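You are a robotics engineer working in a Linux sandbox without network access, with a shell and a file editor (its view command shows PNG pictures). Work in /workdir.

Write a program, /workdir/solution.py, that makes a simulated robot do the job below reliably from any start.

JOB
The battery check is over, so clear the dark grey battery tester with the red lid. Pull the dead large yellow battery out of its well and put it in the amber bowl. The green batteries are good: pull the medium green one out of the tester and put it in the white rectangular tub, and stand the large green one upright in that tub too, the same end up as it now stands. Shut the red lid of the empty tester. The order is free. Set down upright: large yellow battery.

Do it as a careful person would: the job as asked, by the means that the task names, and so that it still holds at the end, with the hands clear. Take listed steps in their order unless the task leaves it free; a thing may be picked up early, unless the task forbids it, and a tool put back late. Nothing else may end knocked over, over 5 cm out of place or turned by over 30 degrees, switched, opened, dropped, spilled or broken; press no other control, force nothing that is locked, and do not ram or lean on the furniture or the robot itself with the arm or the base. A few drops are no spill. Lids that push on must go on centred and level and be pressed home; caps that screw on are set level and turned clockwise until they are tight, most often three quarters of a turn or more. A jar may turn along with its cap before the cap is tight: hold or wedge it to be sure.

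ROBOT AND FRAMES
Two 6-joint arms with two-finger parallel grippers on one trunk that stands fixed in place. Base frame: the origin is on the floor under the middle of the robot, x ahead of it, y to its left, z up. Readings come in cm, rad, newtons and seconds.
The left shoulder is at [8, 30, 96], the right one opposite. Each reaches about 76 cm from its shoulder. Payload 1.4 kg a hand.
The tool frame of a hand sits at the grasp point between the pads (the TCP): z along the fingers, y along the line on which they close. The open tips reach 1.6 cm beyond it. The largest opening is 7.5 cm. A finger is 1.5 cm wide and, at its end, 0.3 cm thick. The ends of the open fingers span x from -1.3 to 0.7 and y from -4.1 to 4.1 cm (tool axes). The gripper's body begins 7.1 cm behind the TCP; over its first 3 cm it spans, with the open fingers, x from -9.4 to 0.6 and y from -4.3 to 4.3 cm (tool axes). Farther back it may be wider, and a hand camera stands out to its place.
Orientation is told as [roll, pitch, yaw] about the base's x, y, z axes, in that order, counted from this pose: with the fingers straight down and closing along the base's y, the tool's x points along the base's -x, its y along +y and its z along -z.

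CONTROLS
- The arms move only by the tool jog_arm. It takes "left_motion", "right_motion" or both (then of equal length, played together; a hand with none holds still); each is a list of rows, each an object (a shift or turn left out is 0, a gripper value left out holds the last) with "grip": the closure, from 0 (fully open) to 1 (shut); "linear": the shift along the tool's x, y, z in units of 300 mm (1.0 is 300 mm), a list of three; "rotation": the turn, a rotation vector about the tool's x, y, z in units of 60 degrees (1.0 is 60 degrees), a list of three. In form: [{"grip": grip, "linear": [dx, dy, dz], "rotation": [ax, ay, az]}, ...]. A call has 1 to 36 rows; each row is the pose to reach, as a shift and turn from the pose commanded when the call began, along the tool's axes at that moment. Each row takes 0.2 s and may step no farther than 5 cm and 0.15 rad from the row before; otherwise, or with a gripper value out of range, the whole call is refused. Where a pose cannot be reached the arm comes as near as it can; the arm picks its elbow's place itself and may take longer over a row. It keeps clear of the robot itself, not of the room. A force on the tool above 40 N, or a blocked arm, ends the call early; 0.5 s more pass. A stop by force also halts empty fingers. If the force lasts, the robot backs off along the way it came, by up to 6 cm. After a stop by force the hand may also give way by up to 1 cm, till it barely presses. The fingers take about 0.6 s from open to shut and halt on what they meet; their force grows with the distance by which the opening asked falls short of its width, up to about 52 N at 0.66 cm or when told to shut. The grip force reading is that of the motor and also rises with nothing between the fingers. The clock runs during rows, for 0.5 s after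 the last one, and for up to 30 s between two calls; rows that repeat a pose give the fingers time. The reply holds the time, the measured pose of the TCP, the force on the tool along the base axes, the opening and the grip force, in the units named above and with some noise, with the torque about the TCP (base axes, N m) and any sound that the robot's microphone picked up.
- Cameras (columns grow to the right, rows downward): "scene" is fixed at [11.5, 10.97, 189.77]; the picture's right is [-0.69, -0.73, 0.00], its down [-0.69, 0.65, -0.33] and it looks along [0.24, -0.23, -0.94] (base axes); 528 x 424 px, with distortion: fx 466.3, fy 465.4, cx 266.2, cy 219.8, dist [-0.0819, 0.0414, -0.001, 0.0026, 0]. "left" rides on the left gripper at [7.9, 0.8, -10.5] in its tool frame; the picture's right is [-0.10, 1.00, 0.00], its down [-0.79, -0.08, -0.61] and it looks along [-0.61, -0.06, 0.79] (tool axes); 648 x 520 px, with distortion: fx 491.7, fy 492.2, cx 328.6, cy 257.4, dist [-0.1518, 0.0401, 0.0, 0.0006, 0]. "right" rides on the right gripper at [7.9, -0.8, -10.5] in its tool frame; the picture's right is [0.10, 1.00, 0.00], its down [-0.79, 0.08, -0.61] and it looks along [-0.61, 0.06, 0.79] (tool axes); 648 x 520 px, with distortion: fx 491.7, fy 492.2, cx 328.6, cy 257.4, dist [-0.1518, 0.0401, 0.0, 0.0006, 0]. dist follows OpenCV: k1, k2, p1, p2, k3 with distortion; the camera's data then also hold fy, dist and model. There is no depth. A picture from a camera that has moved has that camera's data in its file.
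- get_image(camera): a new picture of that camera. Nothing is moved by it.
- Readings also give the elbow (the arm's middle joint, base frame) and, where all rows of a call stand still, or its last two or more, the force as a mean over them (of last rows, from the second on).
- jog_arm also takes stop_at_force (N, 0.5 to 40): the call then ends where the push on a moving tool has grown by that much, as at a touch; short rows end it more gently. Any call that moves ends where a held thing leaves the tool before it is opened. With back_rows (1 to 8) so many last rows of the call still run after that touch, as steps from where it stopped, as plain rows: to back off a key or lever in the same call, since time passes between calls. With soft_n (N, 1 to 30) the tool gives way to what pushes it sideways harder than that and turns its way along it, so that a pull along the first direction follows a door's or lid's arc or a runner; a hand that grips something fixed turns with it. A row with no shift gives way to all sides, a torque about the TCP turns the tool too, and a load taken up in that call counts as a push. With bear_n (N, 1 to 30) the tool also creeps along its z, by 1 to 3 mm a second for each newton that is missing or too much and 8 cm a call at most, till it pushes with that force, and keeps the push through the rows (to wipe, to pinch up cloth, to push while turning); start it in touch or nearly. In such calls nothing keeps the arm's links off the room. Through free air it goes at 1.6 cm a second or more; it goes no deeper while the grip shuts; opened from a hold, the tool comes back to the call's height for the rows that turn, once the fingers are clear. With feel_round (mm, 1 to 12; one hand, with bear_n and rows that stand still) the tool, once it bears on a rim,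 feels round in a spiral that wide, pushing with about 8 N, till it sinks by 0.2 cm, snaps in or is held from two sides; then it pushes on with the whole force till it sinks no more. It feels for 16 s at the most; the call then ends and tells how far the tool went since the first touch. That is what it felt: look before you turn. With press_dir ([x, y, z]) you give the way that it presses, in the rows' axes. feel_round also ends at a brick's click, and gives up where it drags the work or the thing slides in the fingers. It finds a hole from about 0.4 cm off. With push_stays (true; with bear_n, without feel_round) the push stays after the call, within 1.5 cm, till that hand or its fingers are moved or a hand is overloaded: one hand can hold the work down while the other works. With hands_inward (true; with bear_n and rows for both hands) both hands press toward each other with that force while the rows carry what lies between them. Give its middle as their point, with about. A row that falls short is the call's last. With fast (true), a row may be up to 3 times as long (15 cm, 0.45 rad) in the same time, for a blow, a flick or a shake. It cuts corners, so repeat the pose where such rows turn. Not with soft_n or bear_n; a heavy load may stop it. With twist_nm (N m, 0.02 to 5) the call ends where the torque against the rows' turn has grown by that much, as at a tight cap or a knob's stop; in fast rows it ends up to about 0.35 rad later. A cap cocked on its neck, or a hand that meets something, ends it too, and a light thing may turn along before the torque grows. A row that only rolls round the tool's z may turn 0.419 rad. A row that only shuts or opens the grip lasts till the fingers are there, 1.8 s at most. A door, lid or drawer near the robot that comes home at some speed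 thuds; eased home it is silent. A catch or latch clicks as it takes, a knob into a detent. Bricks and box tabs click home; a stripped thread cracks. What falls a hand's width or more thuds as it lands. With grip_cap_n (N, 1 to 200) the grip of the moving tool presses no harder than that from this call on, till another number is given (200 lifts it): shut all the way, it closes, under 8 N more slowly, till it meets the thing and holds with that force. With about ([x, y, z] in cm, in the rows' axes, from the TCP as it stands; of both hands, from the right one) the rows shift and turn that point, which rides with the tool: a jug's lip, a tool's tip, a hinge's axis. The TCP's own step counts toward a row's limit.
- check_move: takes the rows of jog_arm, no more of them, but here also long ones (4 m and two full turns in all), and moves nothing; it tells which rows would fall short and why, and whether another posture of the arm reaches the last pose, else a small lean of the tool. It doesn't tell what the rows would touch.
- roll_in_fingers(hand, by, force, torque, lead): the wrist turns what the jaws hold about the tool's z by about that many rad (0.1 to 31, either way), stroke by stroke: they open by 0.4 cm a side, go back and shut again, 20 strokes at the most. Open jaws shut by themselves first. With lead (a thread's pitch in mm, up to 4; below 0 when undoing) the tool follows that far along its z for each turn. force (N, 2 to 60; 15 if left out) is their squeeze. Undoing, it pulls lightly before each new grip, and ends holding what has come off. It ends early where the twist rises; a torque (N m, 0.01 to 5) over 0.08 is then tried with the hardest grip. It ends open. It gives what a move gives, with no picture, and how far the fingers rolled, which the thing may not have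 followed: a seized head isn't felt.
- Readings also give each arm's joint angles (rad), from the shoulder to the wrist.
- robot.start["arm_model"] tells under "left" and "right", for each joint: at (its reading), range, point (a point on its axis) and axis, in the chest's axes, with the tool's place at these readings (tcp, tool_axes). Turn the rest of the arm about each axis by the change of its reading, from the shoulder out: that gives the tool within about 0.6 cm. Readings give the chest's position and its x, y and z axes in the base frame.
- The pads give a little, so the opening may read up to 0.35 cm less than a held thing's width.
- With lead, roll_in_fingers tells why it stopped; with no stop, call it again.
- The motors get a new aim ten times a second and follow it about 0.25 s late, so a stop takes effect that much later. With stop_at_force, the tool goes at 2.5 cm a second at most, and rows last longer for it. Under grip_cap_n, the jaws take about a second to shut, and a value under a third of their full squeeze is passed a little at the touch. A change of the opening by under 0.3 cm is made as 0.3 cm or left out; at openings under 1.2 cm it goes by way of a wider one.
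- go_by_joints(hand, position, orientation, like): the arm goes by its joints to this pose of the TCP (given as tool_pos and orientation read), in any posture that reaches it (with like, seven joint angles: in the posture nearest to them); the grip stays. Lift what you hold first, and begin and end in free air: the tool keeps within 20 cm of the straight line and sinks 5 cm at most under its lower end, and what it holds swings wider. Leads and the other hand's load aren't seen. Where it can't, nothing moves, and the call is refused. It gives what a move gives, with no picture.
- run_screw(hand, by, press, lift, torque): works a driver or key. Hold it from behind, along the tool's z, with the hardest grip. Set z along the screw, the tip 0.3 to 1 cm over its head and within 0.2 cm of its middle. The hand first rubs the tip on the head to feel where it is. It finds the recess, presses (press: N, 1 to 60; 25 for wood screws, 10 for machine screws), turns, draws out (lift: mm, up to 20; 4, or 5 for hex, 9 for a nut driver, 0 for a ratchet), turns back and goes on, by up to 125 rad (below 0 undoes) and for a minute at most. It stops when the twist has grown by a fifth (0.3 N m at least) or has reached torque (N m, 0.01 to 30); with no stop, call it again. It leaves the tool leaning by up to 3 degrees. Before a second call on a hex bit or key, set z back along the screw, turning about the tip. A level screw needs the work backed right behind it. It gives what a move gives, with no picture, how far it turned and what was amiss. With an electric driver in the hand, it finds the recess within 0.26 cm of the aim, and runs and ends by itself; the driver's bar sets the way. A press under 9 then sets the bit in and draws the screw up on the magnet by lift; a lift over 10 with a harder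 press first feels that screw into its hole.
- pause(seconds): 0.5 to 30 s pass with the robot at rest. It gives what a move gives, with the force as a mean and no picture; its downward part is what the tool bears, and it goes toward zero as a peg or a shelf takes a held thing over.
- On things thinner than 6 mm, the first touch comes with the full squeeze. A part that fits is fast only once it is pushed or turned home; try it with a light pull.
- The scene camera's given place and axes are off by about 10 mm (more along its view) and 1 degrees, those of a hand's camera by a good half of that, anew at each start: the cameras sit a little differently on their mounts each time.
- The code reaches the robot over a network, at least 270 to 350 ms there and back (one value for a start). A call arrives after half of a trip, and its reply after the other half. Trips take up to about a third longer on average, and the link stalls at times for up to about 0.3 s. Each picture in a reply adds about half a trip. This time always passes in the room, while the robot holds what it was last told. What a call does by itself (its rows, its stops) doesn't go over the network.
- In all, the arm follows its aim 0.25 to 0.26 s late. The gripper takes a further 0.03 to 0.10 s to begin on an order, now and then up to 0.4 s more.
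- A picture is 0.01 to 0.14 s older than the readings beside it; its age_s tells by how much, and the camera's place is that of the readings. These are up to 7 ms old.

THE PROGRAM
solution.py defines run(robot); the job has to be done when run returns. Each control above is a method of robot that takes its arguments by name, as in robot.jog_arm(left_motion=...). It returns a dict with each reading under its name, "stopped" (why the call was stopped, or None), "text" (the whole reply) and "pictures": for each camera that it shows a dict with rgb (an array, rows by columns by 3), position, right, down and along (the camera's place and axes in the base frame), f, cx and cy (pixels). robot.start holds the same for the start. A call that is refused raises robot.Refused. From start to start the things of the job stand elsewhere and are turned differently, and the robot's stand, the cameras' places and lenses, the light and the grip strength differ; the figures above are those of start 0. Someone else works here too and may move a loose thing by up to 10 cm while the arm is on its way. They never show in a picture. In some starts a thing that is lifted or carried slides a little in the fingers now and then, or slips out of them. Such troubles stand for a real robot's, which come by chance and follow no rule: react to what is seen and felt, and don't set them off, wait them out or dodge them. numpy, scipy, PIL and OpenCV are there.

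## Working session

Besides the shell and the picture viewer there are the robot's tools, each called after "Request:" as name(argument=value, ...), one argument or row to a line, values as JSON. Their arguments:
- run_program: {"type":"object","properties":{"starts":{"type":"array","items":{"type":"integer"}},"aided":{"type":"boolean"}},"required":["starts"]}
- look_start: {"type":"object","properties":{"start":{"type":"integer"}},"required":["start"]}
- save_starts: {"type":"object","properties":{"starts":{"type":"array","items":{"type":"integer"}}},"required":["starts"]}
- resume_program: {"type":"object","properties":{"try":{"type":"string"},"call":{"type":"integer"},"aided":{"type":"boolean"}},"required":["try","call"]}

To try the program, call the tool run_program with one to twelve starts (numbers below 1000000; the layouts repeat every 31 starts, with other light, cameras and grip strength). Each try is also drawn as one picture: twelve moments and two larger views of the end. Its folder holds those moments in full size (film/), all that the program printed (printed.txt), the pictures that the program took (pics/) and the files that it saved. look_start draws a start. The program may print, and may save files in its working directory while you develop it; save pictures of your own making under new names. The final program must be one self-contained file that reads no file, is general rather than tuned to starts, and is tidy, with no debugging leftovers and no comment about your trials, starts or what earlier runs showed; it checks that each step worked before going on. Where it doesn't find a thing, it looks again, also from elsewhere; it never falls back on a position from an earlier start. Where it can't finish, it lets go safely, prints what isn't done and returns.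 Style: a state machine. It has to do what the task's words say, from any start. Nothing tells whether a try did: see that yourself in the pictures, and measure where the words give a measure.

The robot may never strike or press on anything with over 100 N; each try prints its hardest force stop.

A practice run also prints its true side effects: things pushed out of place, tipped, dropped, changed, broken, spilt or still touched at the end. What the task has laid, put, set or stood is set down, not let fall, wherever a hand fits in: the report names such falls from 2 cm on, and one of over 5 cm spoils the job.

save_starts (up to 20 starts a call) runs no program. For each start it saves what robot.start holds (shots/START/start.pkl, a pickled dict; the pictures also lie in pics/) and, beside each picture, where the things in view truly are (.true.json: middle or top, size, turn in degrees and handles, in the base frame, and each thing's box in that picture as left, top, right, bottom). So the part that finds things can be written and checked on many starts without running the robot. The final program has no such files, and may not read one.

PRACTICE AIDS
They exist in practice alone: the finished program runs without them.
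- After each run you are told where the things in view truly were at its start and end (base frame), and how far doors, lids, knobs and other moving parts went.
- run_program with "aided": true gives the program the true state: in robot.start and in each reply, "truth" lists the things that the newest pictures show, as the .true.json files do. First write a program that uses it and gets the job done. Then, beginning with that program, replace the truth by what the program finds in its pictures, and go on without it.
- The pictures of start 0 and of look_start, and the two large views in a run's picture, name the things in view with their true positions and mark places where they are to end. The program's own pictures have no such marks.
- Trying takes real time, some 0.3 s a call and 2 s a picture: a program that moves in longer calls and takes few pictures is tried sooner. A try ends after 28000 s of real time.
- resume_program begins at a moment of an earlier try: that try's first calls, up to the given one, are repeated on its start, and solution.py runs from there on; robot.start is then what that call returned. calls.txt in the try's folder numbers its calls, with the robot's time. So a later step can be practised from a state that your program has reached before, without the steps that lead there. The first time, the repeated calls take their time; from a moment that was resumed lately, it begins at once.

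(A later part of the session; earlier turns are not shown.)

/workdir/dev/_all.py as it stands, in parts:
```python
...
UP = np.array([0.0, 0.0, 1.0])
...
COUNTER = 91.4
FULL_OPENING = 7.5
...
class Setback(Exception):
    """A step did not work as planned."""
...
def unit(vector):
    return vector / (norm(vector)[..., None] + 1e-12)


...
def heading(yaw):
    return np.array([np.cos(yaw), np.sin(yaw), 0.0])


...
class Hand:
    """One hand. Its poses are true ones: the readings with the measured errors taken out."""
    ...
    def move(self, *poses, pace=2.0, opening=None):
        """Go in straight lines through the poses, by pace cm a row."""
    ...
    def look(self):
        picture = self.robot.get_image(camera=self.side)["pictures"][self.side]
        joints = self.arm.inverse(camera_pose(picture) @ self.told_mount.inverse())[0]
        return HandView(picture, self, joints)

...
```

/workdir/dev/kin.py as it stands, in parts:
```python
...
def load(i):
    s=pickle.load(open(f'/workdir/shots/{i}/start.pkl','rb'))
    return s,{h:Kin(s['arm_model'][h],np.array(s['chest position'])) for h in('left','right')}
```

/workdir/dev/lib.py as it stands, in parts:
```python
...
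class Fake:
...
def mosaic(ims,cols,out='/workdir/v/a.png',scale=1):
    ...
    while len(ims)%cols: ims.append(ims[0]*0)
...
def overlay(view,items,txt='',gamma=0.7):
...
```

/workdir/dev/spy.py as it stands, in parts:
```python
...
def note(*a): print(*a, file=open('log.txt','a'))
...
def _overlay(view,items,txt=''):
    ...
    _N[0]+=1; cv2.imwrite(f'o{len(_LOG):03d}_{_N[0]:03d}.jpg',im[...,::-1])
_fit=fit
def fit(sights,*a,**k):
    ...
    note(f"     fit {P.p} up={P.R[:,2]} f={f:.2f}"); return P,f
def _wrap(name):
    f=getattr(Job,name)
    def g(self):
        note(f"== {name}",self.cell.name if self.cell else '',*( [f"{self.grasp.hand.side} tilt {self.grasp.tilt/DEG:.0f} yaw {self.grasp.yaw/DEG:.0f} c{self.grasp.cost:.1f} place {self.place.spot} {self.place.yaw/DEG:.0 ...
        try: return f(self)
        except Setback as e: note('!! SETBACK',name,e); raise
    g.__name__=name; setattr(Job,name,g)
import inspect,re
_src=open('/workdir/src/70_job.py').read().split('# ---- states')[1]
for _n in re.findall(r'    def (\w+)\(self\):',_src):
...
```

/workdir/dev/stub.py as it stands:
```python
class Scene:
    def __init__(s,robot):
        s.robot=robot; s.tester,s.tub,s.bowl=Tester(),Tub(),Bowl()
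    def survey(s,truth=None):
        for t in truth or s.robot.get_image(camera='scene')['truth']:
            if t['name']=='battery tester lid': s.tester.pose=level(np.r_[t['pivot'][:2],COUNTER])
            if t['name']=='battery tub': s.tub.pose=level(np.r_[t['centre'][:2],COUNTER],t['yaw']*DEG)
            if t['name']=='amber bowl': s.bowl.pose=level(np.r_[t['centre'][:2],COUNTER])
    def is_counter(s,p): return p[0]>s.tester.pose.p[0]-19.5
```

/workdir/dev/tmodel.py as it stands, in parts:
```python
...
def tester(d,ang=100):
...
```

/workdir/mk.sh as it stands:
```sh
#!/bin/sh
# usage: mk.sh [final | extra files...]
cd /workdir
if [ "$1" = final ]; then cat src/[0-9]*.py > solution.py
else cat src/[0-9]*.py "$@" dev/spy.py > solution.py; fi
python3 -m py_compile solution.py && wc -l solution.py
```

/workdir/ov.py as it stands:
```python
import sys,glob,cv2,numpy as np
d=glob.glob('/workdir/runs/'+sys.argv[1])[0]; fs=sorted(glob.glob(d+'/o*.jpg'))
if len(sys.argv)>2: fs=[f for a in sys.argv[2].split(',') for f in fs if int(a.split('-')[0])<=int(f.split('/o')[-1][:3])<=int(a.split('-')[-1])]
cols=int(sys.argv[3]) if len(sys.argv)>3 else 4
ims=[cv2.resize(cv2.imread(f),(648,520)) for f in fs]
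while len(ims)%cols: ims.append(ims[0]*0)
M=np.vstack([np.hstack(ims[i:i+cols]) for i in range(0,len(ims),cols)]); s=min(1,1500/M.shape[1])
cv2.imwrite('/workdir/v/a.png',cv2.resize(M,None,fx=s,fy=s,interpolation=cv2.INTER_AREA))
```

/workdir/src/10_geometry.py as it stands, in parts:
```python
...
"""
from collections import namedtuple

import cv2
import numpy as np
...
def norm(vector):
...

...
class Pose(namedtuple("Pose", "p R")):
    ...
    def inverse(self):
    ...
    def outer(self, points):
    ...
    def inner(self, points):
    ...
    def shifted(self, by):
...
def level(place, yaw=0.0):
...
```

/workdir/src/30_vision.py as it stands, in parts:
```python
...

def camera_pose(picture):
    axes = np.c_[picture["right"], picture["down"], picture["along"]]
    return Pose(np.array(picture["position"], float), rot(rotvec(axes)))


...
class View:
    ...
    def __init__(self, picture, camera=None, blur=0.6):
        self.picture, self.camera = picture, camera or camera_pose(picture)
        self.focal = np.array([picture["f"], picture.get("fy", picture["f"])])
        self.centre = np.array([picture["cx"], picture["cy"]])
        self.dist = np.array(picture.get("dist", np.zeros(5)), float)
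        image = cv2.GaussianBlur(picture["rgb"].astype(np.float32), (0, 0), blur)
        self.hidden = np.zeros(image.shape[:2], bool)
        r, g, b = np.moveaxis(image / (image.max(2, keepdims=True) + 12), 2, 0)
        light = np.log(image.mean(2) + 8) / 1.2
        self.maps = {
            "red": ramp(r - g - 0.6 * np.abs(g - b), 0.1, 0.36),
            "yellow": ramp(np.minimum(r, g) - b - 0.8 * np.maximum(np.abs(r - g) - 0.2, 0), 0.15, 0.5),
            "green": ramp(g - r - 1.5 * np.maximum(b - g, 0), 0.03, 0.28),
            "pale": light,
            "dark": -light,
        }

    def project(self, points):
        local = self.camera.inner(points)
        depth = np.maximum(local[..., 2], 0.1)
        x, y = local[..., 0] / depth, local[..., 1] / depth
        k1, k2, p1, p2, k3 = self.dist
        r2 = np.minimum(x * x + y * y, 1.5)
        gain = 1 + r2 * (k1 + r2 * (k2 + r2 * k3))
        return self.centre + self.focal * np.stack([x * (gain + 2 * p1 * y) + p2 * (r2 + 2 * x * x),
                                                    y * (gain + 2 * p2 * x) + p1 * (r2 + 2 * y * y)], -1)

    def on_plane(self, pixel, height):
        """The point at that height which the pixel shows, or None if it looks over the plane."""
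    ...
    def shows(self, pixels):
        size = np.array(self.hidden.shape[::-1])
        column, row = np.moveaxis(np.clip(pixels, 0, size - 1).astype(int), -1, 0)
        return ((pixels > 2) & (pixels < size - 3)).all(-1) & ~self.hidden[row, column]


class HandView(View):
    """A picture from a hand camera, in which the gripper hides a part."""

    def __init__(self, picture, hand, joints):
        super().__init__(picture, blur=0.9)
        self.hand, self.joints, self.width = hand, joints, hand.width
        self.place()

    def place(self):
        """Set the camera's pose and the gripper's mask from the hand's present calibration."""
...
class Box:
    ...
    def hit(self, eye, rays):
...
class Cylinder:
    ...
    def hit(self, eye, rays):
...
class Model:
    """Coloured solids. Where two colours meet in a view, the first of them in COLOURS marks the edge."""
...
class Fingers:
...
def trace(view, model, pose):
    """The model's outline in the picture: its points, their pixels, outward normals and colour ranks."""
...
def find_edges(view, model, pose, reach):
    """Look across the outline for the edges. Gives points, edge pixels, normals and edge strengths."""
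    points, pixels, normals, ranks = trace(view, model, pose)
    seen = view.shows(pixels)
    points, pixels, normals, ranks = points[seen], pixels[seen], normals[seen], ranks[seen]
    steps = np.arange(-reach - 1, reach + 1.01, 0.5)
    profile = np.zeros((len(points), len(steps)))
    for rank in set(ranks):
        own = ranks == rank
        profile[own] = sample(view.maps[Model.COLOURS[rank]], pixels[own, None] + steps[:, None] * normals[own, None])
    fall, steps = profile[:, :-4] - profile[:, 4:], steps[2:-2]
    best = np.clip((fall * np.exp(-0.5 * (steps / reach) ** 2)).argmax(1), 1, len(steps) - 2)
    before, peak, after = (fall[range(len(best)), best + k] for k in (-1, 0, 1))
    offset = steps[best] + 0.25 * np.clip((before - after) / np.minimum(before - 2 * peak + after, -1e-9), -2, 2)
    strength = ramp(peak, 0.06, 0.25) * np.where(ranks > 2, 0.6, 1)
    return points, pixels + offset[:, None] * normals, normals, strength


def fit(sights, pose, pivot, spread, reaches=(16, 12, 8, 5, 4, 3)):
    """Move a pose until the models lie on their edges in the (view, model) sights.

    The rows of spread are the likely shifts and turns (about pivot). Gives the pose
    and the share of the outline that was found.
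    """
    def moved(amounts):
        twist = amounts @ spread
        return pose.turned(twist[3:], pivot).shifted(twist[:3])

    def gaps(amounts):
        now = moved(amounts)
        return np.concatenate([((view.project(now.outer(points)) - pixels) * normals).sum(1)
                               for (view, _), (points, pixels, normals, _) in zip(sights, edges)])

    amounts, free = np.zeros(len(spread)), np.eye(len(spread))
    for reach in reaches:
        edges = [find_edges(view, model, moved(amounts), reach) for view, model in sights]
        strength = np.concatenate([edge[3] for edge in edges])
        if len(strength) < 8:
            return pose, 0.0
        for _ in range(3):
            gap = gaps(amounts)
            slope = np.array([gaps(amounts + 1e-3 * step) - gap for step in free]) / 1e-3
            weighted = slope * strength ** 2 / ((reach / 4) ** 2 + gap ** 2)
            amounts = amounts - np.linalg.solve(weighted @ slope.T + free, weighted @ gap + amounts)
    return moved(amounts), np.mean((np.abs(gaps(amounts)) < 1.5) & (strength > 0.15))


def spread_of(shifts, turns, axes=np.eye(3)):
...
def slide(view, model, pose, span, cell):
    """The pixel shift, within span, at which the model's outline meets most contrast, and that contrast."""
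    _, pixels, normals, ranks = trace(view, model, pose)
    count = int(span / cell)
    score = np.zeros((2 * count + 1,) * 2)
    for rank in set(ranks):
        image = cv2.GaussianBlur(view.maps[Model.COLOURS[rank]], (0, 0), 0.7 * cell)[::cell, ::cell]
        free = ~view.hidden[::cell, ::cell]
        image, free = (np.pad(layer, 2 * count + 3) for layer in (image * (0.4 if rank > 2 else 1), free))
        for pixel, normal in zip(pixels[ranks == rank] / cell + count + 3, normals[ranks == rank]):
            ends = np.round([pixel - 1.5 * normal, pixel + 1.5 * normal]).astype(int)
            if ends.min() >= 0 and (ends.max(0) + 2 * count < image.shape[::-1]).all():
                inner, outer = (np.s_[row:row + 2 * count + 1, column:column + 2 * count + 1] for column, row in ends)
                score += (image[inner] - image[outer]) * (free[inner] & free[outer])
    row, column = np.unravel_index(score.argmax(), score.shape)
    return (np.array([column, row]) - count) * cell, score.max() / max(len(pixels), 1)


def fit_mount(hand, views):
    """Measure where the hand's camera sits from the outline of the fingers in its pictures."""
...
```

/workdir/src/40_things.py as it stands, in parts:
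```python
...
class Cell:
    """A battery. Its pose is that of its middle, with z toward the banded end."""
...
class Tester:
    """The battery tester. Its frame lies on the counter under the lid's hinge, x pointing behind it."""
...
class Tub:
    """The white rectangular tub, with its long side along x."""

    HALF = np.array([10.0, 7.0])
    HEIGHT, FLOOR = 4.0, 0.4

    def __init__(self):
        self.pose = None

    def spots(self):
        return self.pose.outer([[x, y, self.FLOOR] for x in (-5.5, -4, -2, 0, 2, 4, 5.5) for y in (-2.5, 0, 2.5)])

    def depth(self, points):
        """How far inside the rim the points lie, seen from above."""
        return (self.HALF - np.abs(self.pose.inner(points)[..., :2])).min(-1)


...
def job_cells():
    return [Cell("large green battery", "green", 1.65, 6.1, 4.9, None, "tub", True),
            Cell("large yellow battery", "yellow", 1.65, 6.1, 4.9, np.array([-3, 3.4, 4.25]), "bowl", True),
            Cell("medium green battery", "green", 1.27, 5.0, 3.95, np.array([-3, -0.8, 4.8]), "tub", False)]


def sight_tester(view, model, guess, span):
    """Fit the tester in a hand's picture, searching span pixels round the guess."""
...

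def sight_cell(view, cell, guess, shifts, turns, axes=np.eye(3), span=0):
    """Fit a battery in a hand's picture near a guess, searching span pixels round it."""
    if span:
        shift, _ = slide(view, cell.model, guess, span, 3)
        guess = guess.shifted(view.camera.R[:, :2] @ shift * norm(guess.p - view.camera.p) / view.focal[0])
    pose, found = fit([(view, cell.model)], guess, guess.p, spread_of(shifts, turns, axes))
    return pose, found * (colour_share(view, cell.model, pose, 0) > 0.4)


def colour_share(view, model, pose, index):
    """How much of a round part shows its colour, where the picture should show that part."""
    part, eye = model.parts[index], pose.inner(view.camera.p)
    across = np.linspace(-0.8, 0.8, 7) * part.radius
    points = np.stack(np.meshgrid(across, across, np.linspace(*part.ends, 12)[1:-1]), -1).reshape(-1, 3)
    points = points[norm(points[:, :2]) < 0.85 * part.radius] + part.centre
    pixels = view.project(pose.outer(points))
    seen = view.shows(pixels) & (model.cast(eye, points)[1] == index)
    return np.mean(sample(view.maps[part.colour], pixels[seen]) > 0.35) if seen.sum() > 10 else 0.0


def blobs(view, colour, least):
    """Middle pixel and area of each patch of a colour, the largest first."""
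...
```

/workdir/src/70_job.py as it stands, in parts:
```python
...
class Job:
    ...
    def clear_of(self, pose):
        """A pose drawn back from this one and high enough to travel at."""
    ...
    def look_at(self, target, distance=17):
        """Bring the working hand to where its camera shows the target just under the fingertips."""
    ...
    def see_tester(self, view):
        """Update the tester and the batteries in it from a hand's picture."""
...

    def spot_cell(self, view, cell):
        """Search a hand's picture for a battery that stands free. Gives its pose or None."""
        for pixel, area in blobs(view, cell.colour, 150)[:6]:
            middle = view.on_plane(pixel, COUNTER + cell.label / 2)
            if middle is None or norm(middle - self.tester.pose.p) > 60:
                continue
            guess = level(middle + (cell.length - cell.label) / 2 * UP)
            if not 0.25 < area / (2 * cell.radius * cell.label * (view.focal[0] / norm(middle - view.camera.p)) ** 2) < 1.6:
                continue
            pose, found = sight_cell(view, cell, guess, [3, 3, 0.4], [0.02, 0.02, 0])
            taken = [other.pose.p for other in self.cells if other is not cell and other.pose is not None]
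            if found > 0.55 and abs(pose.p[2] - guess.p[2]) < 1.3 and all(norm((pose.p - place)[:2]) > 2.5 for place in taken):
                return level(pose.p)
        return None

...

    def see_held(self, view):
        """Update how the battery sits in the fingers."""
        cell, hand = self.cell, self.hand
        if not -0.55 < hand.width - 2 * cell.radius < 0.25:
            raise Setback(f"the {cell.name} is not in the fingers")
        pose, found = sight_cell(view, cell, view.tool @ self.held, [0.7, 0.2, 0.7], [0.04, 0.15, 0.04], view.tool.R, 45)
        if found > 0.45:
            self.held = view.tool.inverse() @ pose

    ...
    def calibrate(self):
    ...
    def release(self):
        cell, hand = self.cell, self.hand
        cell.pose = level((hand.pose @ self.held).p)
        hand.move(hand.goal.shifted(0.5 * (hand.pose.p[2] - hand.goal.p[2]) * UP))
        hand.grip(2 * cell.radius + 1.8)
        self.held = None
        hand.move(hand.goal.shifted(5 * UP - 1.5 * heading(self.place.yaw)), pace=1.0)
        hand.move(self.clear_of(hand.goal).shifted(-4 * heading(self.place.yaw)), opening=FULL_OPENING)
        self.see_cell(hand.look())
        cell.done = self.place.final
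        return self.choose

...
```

Request:
run_program(
  starts=[0,3],
  aided=true,
)

```text
start 0: the program ran to its end; ended at 117 s after 63 calls; force stops 0; side effects: none; picture: runs/009_start0/film.png
truly, at the start (base frame, cm): large battery middle [52.0, -6.6, 95.6], turned -90.0 degrees; amber bowl middle [51.6, 9.9, 93.6], turned -72.0 degrees; medium battery middle [52.0, -10.8, 96.2], turned -90.0 degrees; battery tub middle [44.2, -32.2, 93.4], turned -9.0 degrees; large battery middle [39.8, -19.0, 94.4], turned 147.0 degrees; battery tester lid middle [55.4, -10.0, 101.3], turned to 100.0 degrees (shut 0.0, open 100.0); led candle middle [59.1, 27.4, 99.4], turned 10.0 degrees; bunch of bananas middle [62.6, 46.3, 108.7], turned -90.0 degrees; led candle middle [60.6, -37.7, 99.3], turned 60.0 degrees; banana stand middle [65.1, 45.7, 106.5], turned -90.0 degrees; headlamp switch middle [46.7, -79.0, 98.2], slid to -0.0 (shut 0.0, open 0.2); headlamp head middle [46.0, -78.9, 95.0], turned to 0.0 degrees (shut 0.0, open 60.0); bunch of bananas middle [62.8, -62.6, 107.7], turned -90.0 degrees; headlamp middle [50.4, -79.4, 95.8], turned -96.0 degrees
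truly, at the end (base frame, cm): large battery middle [52.0, -6.6, 95.6], turned -90.0 degrees; amber bowl middle [51.6, 9.9, 93.6], turned -72.0 degrees; medium battery middle [52.0, -10.8, 96.2], turned -90.0 degrees; battery tub middle [44.2, -32.2, 93.4], turned -9.0 degrees; large battery middle [36.1, -14.9, 94.4], turned 176.0 degrees; battery tester lid middle [55.4, -10.0, 101.3], turned to 100.0 degrees (shut 0.0, open 100.0); battery tester middle [51.2, -10.0, 95.0], turned -90.0 degrees; led candle middle [59.1, 27.4, 99.4], turned 10.0 degrees; led candle middle [60.6, -37.7, 99.3], turned 60.0 degrees; tap lever middle [91.4, -5.1, 106.8], turned to 0.0 degrees (shut 0.0, open 35.0); bunch of bananas middle [62.8, -62.6, 107.7], turned -90.0 degrees; headlamp switch middle [46.7, -79.0, 98.2], slid to -0.0 (shut 0.0, open 0.2); headlamp head middle [46.0, -78.9, 95.0], turned to 0.0 degrees (shut 0.0, open 60.0); banana stand middle [65.2, -60.8, 106.5], turned -90.0 degrees
truly, parts that move: battery tester lid turns from 0 (shut) to 100 (open) degrees: 100 at the start, 100 to 100 on the way, 100 at the end; headlamp switch slides from 0 (shut) to 2 (open) mm: -0 at the start, -0 to -0 on the way, -0 at the end; headlamp head turns from 0 (shut) to 60 (open) degrees: 0 at the start, 0 to 0 on the way, 0 at the end; tap lever turns from 0 (shut) to 35 (open) degrees: 0 at the start, 0 to 0 on the way, 0 at the end
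aim: the large green battery is not where it was

start 3: the program ran to its end; ended at 92 s after 63 calls; force stops 0; side effects: none; picture: runs/009_start3/film.png
truly, at the start (base frame, cm): large battery middle [67.0, 18.4, 95.6], turned -90.0 degrees; amber bowl middle [60.0, 37.0, 93.6], turned 85.0 degrees; medium battery middle [67.0, 14.2, 96.2], turned -90.0 degrees; battery tub middle [60.8, -12.8, 93.4], turned -81.0 degrees; large battery middle [54.0, 11.7, 94.4], turned -51.0 degrees; battery tester lid middle [70.4, 15.0, 101.3], turned to 100.0 degrees (shut 0.0, open 100.0); battery tester middle [66.2, 15.0, 95.0], turned -90.0 degrees; led candle middle [75.6, -12.7, 99.3], turned 60.0 degrees; led candle middle [74.1, 52.4, 99.4], turned 10.0 degrees; bunch of bananas middle [77.8, -37.6, 107.7], turned -90.0 degrees; banana stand middle [80.2, -35.8, 106.5], turned -90.0 degrees
truly, at the end (base frame, cm): large battery middle [67.0, 18.4, 95.6], turned -90.0 degrees; amber bowl middle [60.0, 37.0, 93.6], turned 85.0 degrees; medium battery middle [67.0, 14.2, 96.2], turned -90.0 degrees; battery tub middle [60.8, -12.8, 93.4], turned -81.0 degrees; large battery middle [60.3, -8.2, 94.8], turned -72.0 degrees; battery tester lid middle [70.4, 15.0, 101.3], turned to 100.0 degrees (shut 0.0, open 100.0); led candle middle [75.6, -12.7, 99.3], turned 60.0 degrees; battery tester middle [66.2, 15.0, 95.0], turned -90.0 degrees; bunch of bananas middle [77.8, -37.6, 107.7], turned -90.0 degrees; banana stand middle [80.2, -35.8, 106.5], turned -90.0 degrees
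truly, parts that move: battery tester lid turns from 0 (shut) to 100 (open) degrees: 100 at the start, 100 to 100 on the way, 100 at the end; two-way radio talk key slides from 0 (shut) to 2 (open) mm: -0 at the start, -0 to -0 on the way, -0 at the end; two-way radio power knob turns from 0 (shut) to 240 (open) degrees: 0 at the start, 0 to 0 on the way, 0 at the end
release: the large green battery is not where it was
```

```bash
cd /workdir; cut -c1-200 runs/009_start0/log.txt | tail -n +12 | grep -v ' n=1 '; python3 ov.py 009_start0 30-70
```

```text
     fit [ 55.35 -12.18  92.86] up=[-0.04  0.02  1.  ] f=0.90
     fit [ 40.05 -20.81  93.29] up=[ 0.01 -0.04  1.  ] f=0.80
[8] l t=21 n=23 read=[ 25.89  43.26 108.74] F=[2.9 0.8 3.4] w=4.2 gf=0.1  
[9] r t=26 n=19 read=[ 36.35 -16.62 106.54] F=[ 0.6 -1.4  2.1] w=7.5 gf=0.1  
[10] pic right 
[11] r t=28 n=3 read=[ 36.38 -16.62 106.32] F=[0.6 0.  1.5] w=4.2 gf=0.2  
[12] pic right 
     fit [ 0.05  0.25 -0.74] up=[ 0.01 -0.01  1.  ] f=0.71
     fit [56.37 -8.91 93.86] up=[-0.06 -0.06  1.  ] f=0.86
== choose 
[13] r t=33 n=19 read=[ 26.11 -44.33 109.34] F=[ 0.   1.4 -2.9] w=4.2 gf=0.1  
== aim large green battery left tilt 52 yaw -86 c0.8 place [ 37.  -16.   91.4] -56 c3.0 False
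[14] l t=40 n=28 read=[ 37.84 -12.76 107.23] F=[-6.6  6.5 -4.9] w=7.5 gf=0.0  
[15] l t=42 n=4 read=[ 39.53 -14.88 101.56] F=[-1.5  1.7  1.3] w=7.5 gf=0.0  
[16] pic left 
     fit [ 39.6  -22.48  93.74] up=[-0.01 -0.    1.  ] f=0.73
== reach large green battery
[17] l t=44 n=4 read=[ 39.21 -19.13  97.  ] F=[-5.5  7.6 -2. ] w=5.89 gf=0.1  
[18] l t=45 n=3 read=[ 39.35 -20.11  96.07] F=[-7.5 11.3 -1.5] w=5.89 gf=0.1  
[19] pic left 
     fit [ 39.6  -21.06  94.97] up=[-0.01  0.02  1.  ] f=0.77
[20] l t=47 n=4 read=[ 39.49 -18.63  97.03] F=[ 3.1 -4.3  0.4] w=5.89 gf=0.1  
[24] pic left 
     fit [ 39.91 -21.16  94.81] up=[-0.01  0.01  1.  ] f=0.82
[29] pic left 
     fit [ 39.85 -21.4   94.7 ] up=[-0.01  0.01  1.  ] f=0.85
[30] l t=58 n=8 read=[ 39.89 -22.56  96.68] F=[-0.4  0.7 -0.2] w=5.89 gf=0.0  
== close large green battery
[35] l t=64 n=3 read=[ 39.76 -22.6   96.92] F=[ 2.9 -4.1 -0.1] w=2.81 gf=52.2  
[36] pic left large[39.6, -19.0, 94.5]
     fit [ 39.44 -20.43  94.89] up=[-0.02  0.03  1.  ] f=0.76
== lift large green battery
[37] l t=66 n=7 read=[ 39.53 -22.31 100.44] F=[-6.3  8.9 -5.1] w=2.81 gf=51.2  
[39] pic left large[39.5, -19.0, 97.9]
     fit [ 39.44 -20.31  98.27] up=[-0.02  0.02  1.  ] f=0.82
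== carry large green battery
[40] l t=71 n=10 read=[ 37.63 -17.95 101.48] F=[ 5.8 -6.5  1.9] w=2.81 gf=52.0  
[43] pic left large[36.2, -14.9, 99.5]t1
     fit [ 37.08 -16.03  99.84] up=[ 0. -0.  1.] f=0.79
== lower large green battery
[44] l t=75 n=4 read=[ 37.73 -18.08  98.39] F=[ 3.6 -4.4  1.4] w=2.81 gf=51.8  
[46] l t=78 n=3 read=[ 37.68 -17.9   97.53] F=[ 1.3 -1.2 -0.1] w=2.81 gf=52.0  
[47] l t=79 n=3 read=[ 37.73 -17.83  97.  ] F=[-0.5  1.1  0.5] w=2.81 gf=51.9  
[48] l t=81 n=3 read=[ 37.73 -18.13  96.83] F=[0.8 0.7 0.1] w=2.81 gf=52.1  
== release large green battery
[50] l t=83 n=3 read=[ 37.8  -17.97  97.08] F=[-2.   2.9 -1.4] w=5.12 gf=0.0  
[51] l t=85 n=6 read=[ 37.08 -16.96 102.28] F=[ 0.2 -1.9 -2.1] w=5.12 gf=0.0  
[52] l t=87 n=5 read=[ 33.12 -11.07 108.5 ] F=[ 2.9 -4.6  0.9] w=7.5 gf=0.1  
[53] pic left large[36.1, -14.9, 94.4]
     fit [ 35.17 -17.39  92.4 ] up=[0. 0. 1.] f=0.00
     fit [ 59.89 -14.26  93.48] up=[-0.  0.  1.] f=0.91
== choose large green battery
[54] l t=94 n=28 read=[ 26.15  43.29 109.61] F=[ 3.4 -0.4  3.9] w=7.5 gf=0.1  
== aim large green battery right tilt 42 yaw 46 c24.9 place [ 48.15 -32.83  91.8 ] 36 c0.9 True
[55] r t=99 n=19 read=[ 52.46 -19.79 107.43] F=[3.  0.2 2.3] w=7.5 gf=0.1  
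[56] r t=101 n=4 read=[ 55.26 -19.03 102.01] F=[-0.5 -0.6  1.3] w=7.5 gf=0.1  
[57] pic right 
     fit [ 61.31 -15.84  91.66] up=[0. 0. 1.] f=0.00
     fit [53.4  -3.42 93.61] up=[-0.02  0.02  1.  ] f=0.63
[58] r t=103 n=4 read=[ 52.28 -19.72 107.13] F=[-2.8  0.8 -3.4] w=7.5 gf=0.1  
== choose large green battery
[59] r t=108 n=19 read=[ 26.15 -44.62 109.3 ] F=[ 2.4 -1.1  2.9] w=7.5 gf=0.0  
== aim large green battery left tilt 45 yaw -65 c19.4 place [ 37.  -16.   91.4] -56 c3.0 False
[60] l t=113 n=24 read=[ 48.34   3.37 108.15] F=[-7.4  3.7 -5.8] w=7.5 gf=0.0  
[61] l t=115 n=4 read=[ 51.12   1.91 103.02] F=[0.4 0.9 2.8] w=7.5 gf=0.1  
[63] pic left 
     fit [50.94 -4.59 94.48] up=[ 0. -0.  1.] f=0.06
!! SETBACK aim the large green battery is not where it was
```

View /workdir/v/a.png

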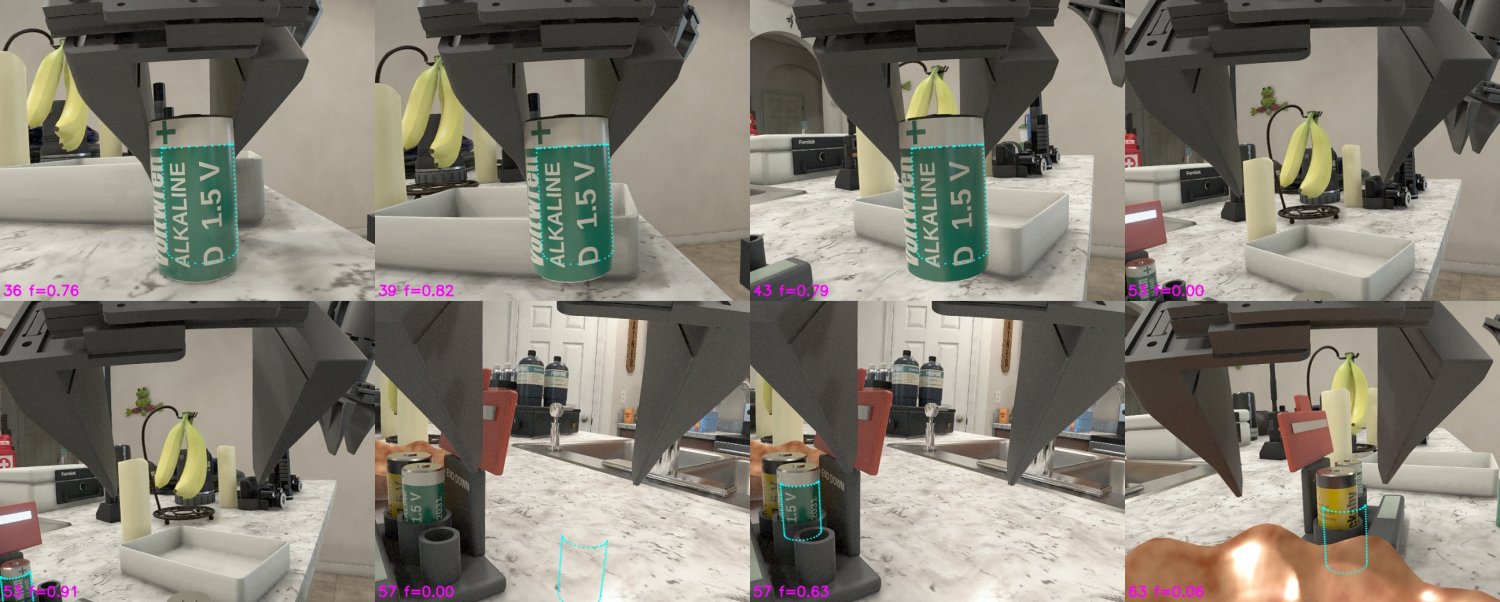

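```bash
cd /workdir/src; python3 - <<'EOF'
s=open('30_vision.py').read()
s=s.replace('''    def project(self, points):''','''    def solid(self, colour, distance):
        """This view with the print on labels of that colour filled in, for labels that far away."""
        size = 2 * int(0.4 * self.focal[0] / distance) + 1
        filled = cv2.morphologyEx(self.maps[colour], cv2.MORPH_CLOSE, cv2.getStructuringElement(cv2.MORPH_ELLIPSE, (size, size)))
        view = copy(self)
        view.maps = {**self.maps, colour: filled}
        return view

    def project(self, points):''')
s=s.replace('''        return ((pixels > 2) & (pixels < size - 3)).all(-1) & ~self.hidden[row, column]
''','''        return ((pixels > 2) & (pixels < size - 3)).all(-1) & ~self.hidden[row, column]

    def sees(self, points):
        """Which of these points are in the picture and behind neither the gripper nor a screen."""
        seen = self.shows(self.project(points))
        for model, pose in self.screens:
            eye = pose.inner(self.camera.p)
            for part in model.parts:
                length = part.hit(eye, pose.inner(points) - eye)
                seen &= (length < 0) | (length > 1)
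        return seen
''')
s=s.replace('''        self.hidden = np.zeros(image.shape[:2], bool)
''','''        self.hidden, self.screens = np.zeros(image.shape[:2], bool), []
''')
s=s.replace('''    seen = view.shows(pixels)
    points, pixels''','''    seen = view.sees(pose.outer(points))
    points, pixels''')
s=s.replace('''    _, pixels, normals, ranks = trace(view, model, pose)
    count = int(span / cell)
''','''    points, pixels, normals, ranks = trace(view, model, pose)
    ranks = np.where(view.screened(pose.outer(points)), -1, ranks)
    count = int(span / cell)
''').replace('''    for rank in set(ranks):
        image = cv2.GaussianBlur''','''    for rank in set(ranks) - {-1}:
        image = cv2.GaussianBlur''')
s=s.replace('''    def sees(self, points):
        """Which of these points are in the picture and behind neither the gripper nor a screen."""
        seen = self.shows(self.project(points))
        for model, pose in self.screens:
            eye = pose.inner(self.camera.p)
            for part in model.parts:
                length = part.hit(eye, pose.inner(points) - eye)
                seen &= (length < 0) | (length > 1)
        return seen
''','''    def screened(self, points):
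        """Which of these points lie behind one of the things listed as screens."""
        behind = np.zeros(len(points), bool)
        for model, pose in self.screens:
            eye = pose.inner(self.camera.p)
            for part in model.parts:
                length = part.hit(eye, pose.inner(points) - eye)
                behind |= (length > 0) & (length < 1)
        return behind

    def sees(self, points):
        return self.shows(self.project(points)) & ~self.screened(points)
''')
open('30_vision.py','w').write(s)
s=open('10_geometry.py').read()
s=s.replace("from collections import namedtuple\n","from collections import namedtuple\nfrom copy import copy\n")
open('10_geometry.py','w').write(s)
s=open('40_things.py').read()
a=s.index('def sight_cell'); b=s.index('def colour_share')
s=s[:a]+'''def sight_cell(view, cell, guess, shifts, turns, axes=np.eye(3)):
    """Fit a battery in a hand's picture near a guess; shifts and turns (in these axes) tell how near."""
    ray = guess.p - view.camera.p
    pixels_per_cm = view.focal[0] / norm(ray)
    view, spread = view.solid(cell.colour, norm(ray)), spread_of(shifts, turns, axes)
    starts = []
    for scale in (0.86, 0.93, 1, 1.07, 1.15):
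        start = guess.shifted((scale - 1) * ray)
        shift, contrast = slide(view, cell.model, start, 1.5 * pixels_per_cm, max(2, int(pixels_per_cm / 12)))
        starts.append((contrast, start.shifted(view.camera.R[:, :2] @ shift * scale / pixels_per_cm)))
    start = max(starts, key=lambda pair: pair[0])[1]
    reaches = np.maximum(3, np.round(pixels_per_cm * np.array([0.45, 0.35, 0.25, 0.16, 0.12])))
    pose, found = fit([(view, cell.model)], guess, guess.p, spread, reaches, start)
    return pose, found * (colour_share(view, cell.model, pose, 0) > 0.6)


'''+s[b:]
s=s.replace("seen = view.shows(pixels) & (model.cast","seen = view.sees(pose.outer(points)) & (model.cast")
open('40_things.py','w').write(s)
s=open('30_vision.py').read()
s=s.replace('''def fit(sights, pose, pivot, spread, reaches=(16, 12, 8, 5, 4, 3)):''','''def fit(sights, pose, pivot, spread, reaches=(16, 12, 8, 5, 4, 3), start=None):''')
s=s.replace('''    The rows of spread are the likely shifts and turns (about pivot). Gives the pose
    and the share of the outline that was found.''','''    The rows of spread are the likely shifts and turns (about pivot). The search begins at
    the place of start, if given. Gives the pose and the share of the outline that was found.''')
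s=s.replace('''    amounts, free = np.zeros(len(spread)), np.eye(len(spread))
''','''    amounts, free = np.linalg.pinv(spread[:, :3].T) @ ((start or pose).p - pose.p), np.eye(len(spread))
''')
s=s.replace("np.abs(gaps(amounts)) < 1.5)","np.abs(gaps(amounts)) < reaches[-1] / 2)")
open('30_vision.py','w').write(s)
EOF
cd ../dev; cat > t5.py <<'EOF'
from lib import *
cells=job_cells(); T=Tester(); G=cells[0]
if len(sys.argv)>1: G=Cell('g','green',float(sys.argv[1]),6.1,float(sys.argv[2]),None,'tub',True)
ims=[];E=[]; rng=np.random.default_rng(0)
for st in (0,2,5,7,9,13,14,16):
    LOG,_=pickle.load(open(f'/workdir/runs/006_start{st}/log.pkl','rb')); rb=Fake(st)
    for side in('left','right'):
        H=Hand(rb,side); V=[]
        for e in LOG:
            if e['cam']!=side: continue
            H.reply=e['last']; pic=e['reply']['pictures'][side]
            v=HandView(pic,H,H.arm.inverse(camera_pose(pic)@H.told_mount.inverse())[0]); v.tag=e['tag']; V.append(v)
            piv=[t for t in e['reply']['truth'] if 'lid' in t['name'] and 'tester' in t['name']]
            if piv: K=level(np.array(piv[0]['pivot'])-[0,0,7.7])
            v.g=[t['centre'] for t in e['reply']['truth'] if t['name']=='large battery' and t['foot_top_z'][0]<92]
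        if not V: continue
        H.mount,f=fit_mount(H,V[:2])
        v=[v for v in V if v.tag=='far'][0]; v.place(); P,f=sight_tester(v,T.model(cells),K,200); H.calibrate(v,P,K)
        for v in V:
            v.place()
            if not v.g or v.width<5: continue
            g=level(v.g[0])
            if not v.sees(g.p[None]+[[0,0,-2],[0,0,1]]).all(): continue
            P,f=sight_cell(v,G,g.shifted(rng.normal(size=3)*[.8,.8,.4]),[3,3,3],[.02,.02,0])
            ray=g.p-v.camera.p; d=norm(ray); E.append((d,norm(P.p-v.camera.p)/d))
            print(st,side[0],v.tag,f'd={d:.0f} err',P.p-g.p,f'scale {E[-1][1]:.3f} f={f:.2f}')
            u=v.project(P.p).astype(int); im=overlay(v,[(G.model,P)])[::-1,::-1]; r=int(2200/d)
            ims.append(cv2.resize(cv2.getRectSubPix(np.ascontiguousarray(im),(2*r,2*r),tuple(map(float,u))),(220,220))[::-1,::-1])
print(np.median(E,0)); mosaic(ims[:21],7)
EOF
python3 t5.py
```

```text
0 l green d=24 err [ 0.19 -0.92  0.  ] scale 1.035 f=0.89
0 r survey d=27 err [ 1.56  0.65 -1.93] scale 1.093 f=0.85
0 r green d=22 err [ 0.88  0.33 -0.53] scale 1.048 f=0.89
2 l survey d=31 err [ 1.55 -1.32 -1.88] scale 1.088 f=0.86
2 l green d=24 err [ 1.01 -0.72 -0.84] scale 1.059 f=0.87
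2 r survey d=31 err [ 0.77  1.58 -1.11] scale 1.065 f=0.86
5 l survey d=28 err [ 1.42 -2.03 -2.14] scale 1.117 f=0.83
5 l green d=22 err [ 0.87 -1.3  -0.84] scale 1.077 f=0.80
5 r survey d=28 err [ 0.7   2.39 -2.05] scale 1.108 f=0.89
5 r green d=22 err [ 0.29  1.37 -0.82] scale 1.061 f=0.72
7 l survey d=36 err [ 0.   -1.82 -1.37] scale 1.060 f=0.92
7 l green d=22 err [ 0.62 -1.96 -0.99] scale 1.098 f=0.82
7 r survey d=22 err [ 1.61  1.13 -3.89] scale 1.198 f=0.73
7 r green d=22 err [ 1.33  0.84 -0.97] scale 1.085 f=0.67
9 l survey d=28 err [ 0.97 -1.47 -1.68] scale 1.084 f=0.81
9 l green d=24 err [ 0.86 -1.09 -0.58] scale 1.060 f=0.79
9 r green d=25 err [ 0.28  1.1  -0.67] scale 1.049 f=0.77
13 l survey d=34 err [ 0.18 -2.64 -1.31] scale 1.084 f=0.96
14 l survey d=31 err [ 0.25 -1.69 -1.51] scale 1.070 f=0.89
14 l green d=23 err [ 0.26 -1.16 -0.58] scale 1.050 f=0.95
14 r survey d=24 err [ 1.    1.46 -2.56] scale 1.125 f=0.83
14 r green d=22 err [ 1.09  1.04 -1.05] scale 1.079 f=0.85
16 l survey d=36 err [ 2.43 -0.26 -1.52] scale 1.075 f=0.00
16 l far d=19 err [ 0.68 -0.22 -0.52] scale 1.043 f=0.58
16 l green d=25 err [ 0.44 -0.69 -0.35] scale 1.032 f=0.71
16 r survey d=34 err [ 1.76  3.29 -2.7 ] scale 1.133 f=0.77
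16 r far d=17 err [ 0.92  0.76 -0.67] scale 1.079 f=0.67
16 r green d=23 err [ 1.39  2.13 -1.01] scale 1.118 f=0.74
[24.12  1.08]
```

View /workdir/v/a.png

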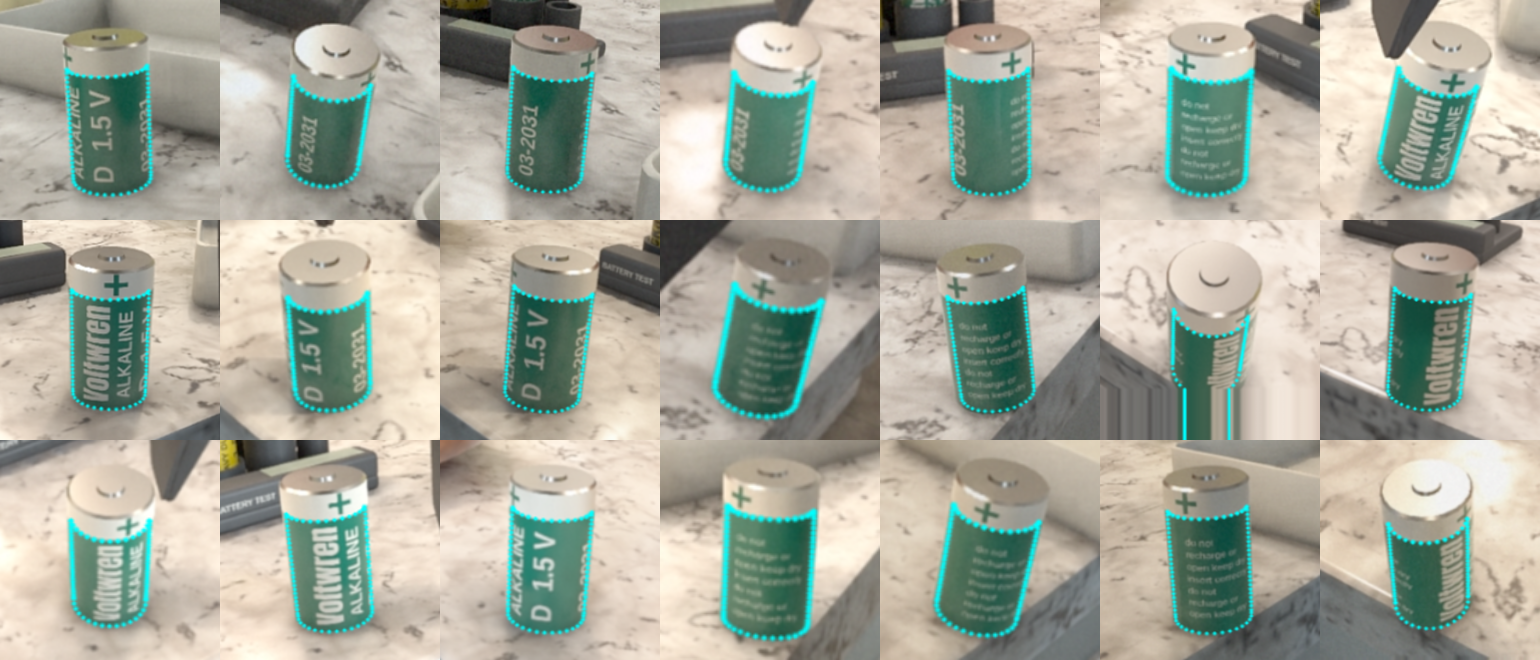

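```bash
cd /workdir/src; python3 - <<'EOF'
s=open('30_vision.py').read()
a=s.index('    def solid('); b=s.index('    def project')
s=s[:a]+'''    def label_view(self, colour, distance):
        """This view with a map for labels that far away: their print is filled in, their edges are unbiased."""
        size = 2 * int(0.4 * self.focal[0] / distance) + 1
        disc = cv2.getStructuringElement(cv2.MORPH_ELLIPSE, (size, size))
        tint = self.image @ np.float32(LABEL_TINTS[colour]) / (cv2.GaussianBlur(self.image.max(2), (0, 0), 10) + 12)
        view = copy(self)
        view.maps = {**self.maps, colour: cv2.morphologyEx(tint, cv2.MORPH_CLOSE, disc)}
        return view

'''+s[b:]
s=s.replace('''        image = cv2.GaussianBlur(picture["rgb"].astype(np.float32), (0, 0), blur)
''','''        self.image = image = cv2.GaussianBlur(picture["rgb"].astype(np.float32), (0, 0), blur)
''')
s=s.replace('''def camera_pose(picture):''','''LABEL_TINTS = {"green": (-2.2, 2.2, 0.0), "yellow": (-1.2, 2.7, -1.5)}


def camera_pose(picture):''')
open('30_vision.py','w').write(s)
s=open('40_things.py').read()
s=s.replace("view, spread = view.solid(cell.colour, norm(ray)), spread_of(shifts, turns, axes)","labels, spread = view.label_view(cell.colour, norm(ray)), spread_of(shifts, turns, axes)")
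s=s.replace("slide(view, cell.model, start, 1.5","slide(labels, cell.model, start, 1.5").replace("fit([(view, cell.model)], guess, guess.p, spread, reaches, start)","fit([(labels, cell.model)], guess, guess.p, spread, reaches, start)")
s=s.replace("pose, 0) > 0.6)","pose, 0) > 0.4)")
open('40_things.py','w').write(s)
EOF
cd ../dev; for a in "1.65 4.9" "1.62 4.8" "1.62 4.7" "1.62 4.6"; do echo $a; python3 t5.py $a | awk '{for(i=1;i<=NF;i++) if($i=="scale"){s[$3]=s[$3]" "$(i+1)} else if($i~/^f=/){f+=substr($i,3);n++}} END{for(k in s)print k,s[k]; print f/n}'; done
```

```text
1.65 4.9
survey  1.032 1.031 1.026 1.058 1.078 1.034 1.049 1.031 1.042 1.030 1.054 1.011 1.102
far  0.990 1.008
green  1.018 1.017 1.014 1.021 1.009 1.011 1.021 1.025 1.023 1.015 1.024 1.012 1.040
0.832143
1.62 4.8
survey  1.010 1.011 1.006 1.036 1.055 1.014 1.028 1.012 1.023 1.010 1.032 1.029 1.079
far  0.971 0.987
green  0.998 0.996 0.994 1.001 1.088 0.991 1.000 1.005 1.004 0.995 1.005 0.992 1.020
0.821071
1.62 4.7
survey  1.004 1.008 1.004 1.031 1.004 1.011 1.020 1.010 1.017 1.008 1.018 1.008 1.063
far  0.967 0.978
green  0.990 0.988 0.991 0.996 1.102 0.989 0.989 1.002 0.998 0.993 1.001 0.987 1.013
0.826786
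1.62 4.6
survey  0.997 1.004 1.002 1.027 1.002 1.008 1.010 1.009 1.013 1.006 1.012 0.990 1.024
far  0.962 1.062
green  0.981 0.977 0.989 0.988 1.098 0.985 0.974 0.998 0.991 0.990 0.996 0.978 1.096
0.820714
```

```bash
cd /workdir/src; python3 - <<'EOF'
s=open('40_things.py').read()
s=s.replace('''    start = max(starts, key=lambda pair: pair[0])[1]
    reaches = np.maximum(3, np.round(pixels_per_cm * np.array([0.45, 0.35, 0.25, 0.16, 0.12])))
    pose, found = fit([(labels, cell.model)], guess, guess.p, spread, reaches, start)
''','''    reaches = np.maximum(3, np.round(pixels_per_cm * np.array([0.4, 0.3, 0.2, 0.14, 0.1])))
    pose, found = max((fit([(labels, cell.model)], guess, guess.p, spread, reaches, start)
                       for _, start in sorted(starts, key=lambda pair: pair[0])[-3:]), key=lambda pair: pair[1])
''')
s=s.replace('"green", 1.65, 6.1, 4.9','"green", 1.62, 6.1, 4.8').replace('"yellow", 1.65, 6.1, 4.9','"yellow", 1.62, 6.1, 4.85').replace('1.27, 5.0, 3.95','1.27, 5.0, 3.9')
s=s.replace('''    HEIGHT, FLOOR = 4.0, 0.4
''','''    HEIGHT, FLOOR = 4.0, 0.4
    WALLS = Model([Box("plain", [-10, -7, 0], [10, -6.7, 4]), Box("plain", [-10, 6.7, 0], [10, 7, 4]),
                   Box("plain", [-10, -7, 0], [-9.7, 7, 4]), Box("plain", [9.7, -7, 0], [10, 7, 4])])
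''')
open('40_things.py','w').write(s)
s=open('30_vision.py').read()
s=s.replace("if len(strength) < 8:","if len(strength) < 20:")
open('30_vision.py','w').write(s)
s=open('70_job.py').read()
a=s.index('    def spot_cell'); b=s.index('    def see_held')
s=s[:a]+'''    def screen(self, view, cell):
        """Tell the view what may hide a part of this battery."""
        view.screens = [(Tub.WALLS, self.scene.tub.pose), (self.tester.model([]), self.tester.pose)]
        view.screens += [(other.model, other.pose) for other in self.cells if other is not cell and other.pose is not None]

    def is_other(self, view, cell, place):
        """Whether what is seen at this place is rather another battery of the same colour."""
        for other in self.cells:
            if other is not cell and other.pose is not None and other.colour == cell.colour:
                seen, known = place - view.camera.p, other.pose.p - view.camera.p
                if norm(np.cross(unit(seen), known)) < 2.5 and norm(seen) > 0.7 * norm(known):
                    return True
        return False

    def spot_cell(self, view, cell):
        """Search a hand's picture for a battery that stands free. Gives its pose or None."""
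        self.screen(view, cell)
        for pixel, area in blobs(view, cell.colour, 150)[:6]:
            middle = view.on_plane(pixel, COUNTER + cell.label / 2)
            if middle is None or norm(middle - self.tester.pose.p) > 60 or self.is_other(view, cell, middle):
                continue
            guess = level(middle + (cell.length - cell.label) / 2 * UP)
            if not 0.25 < area / (2 * cell.radius * cell.label * (view.focal[0] / norm(middle - view.camera.p)) ** 2) < 1.6:
                continue
            pose, found = sight_cell(view, cell, guess, [3, 3, 0.6], [0.02, 0.02, 0])
            if found > 0.55 and abs(pose.p[2] - guess.p[2] - 0.2) < 1.3:
                return level(pose.p)
        return None

    def see_cell(self, view):
        """Update the battery that is worked on from a hand's picture."""
        cell = self.cell
        if cell.in_well:
            return self.see_tester(view)
        self.screen(view, cell)
        pose, found = sight_cell(view, cell, cell.pose, [1.5, 1.5, 0.7], [0.02, 0.02, 0])
        cell.pose = level(pose.p) if found > 0.55 else self.spot_cell(view, cell)
        if cell.pose is None:
            raise Setback(f"the {cell.name} is not where it was")

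'''+s[b:]
s=s.replace(", view.tool.R, 45)",", view.tool.R)")
s=s.replace('''        hand.move(self.clear_of(hand.goal).shifted(-4 * heading(self.place.yaw)), opening=FULL_OPENING)
        self.see_cell(hand.look())
''','''        hand.move(self.clear_of(hand.goal), opening=FULL_OPENING)
        self.see_cell(self.look_at(cell.pose.p, 11))
''')
open('70_job.py','w').write(s)
s=open('../dev/spy.py').read()
a=s.index('_fit=fit'); b=s.index('def _wrap')
s=s[:a]+'''_fit=fit; _Q=[0]
def _show(view,model,P,f):
    _overlay(view,[(model,P)],f'{len(_LOG)} f={f:.2f}'); note(f"     fit {P.p} up={P.R[:,2]} f={f:.2f}",f"tool {view.tool.inner(P.p)}" if hasattr(view,'tool') and norm(view.tool.p-P.p)<4 else '')
def fit(sights,*a,**k):
    P,f=_fit(sights,*a,**k)
    if not _Q[0]: _show(*sights[0],P,f)
    return P,f
_sc=sight_cell
def sight_cell(view,cell,*a,**k):
    _Q[0]=1; P,f=_sc(view,cell,*a,**k); _Q[0]=0; _show(view,cell.model,P,f); return P,f
'''+s[b:]
open('../dev/spy.py','w').write(s)
EOF
cd ..; ./mk.sh dev/stub.py
```

```text
1216 solution.py
```

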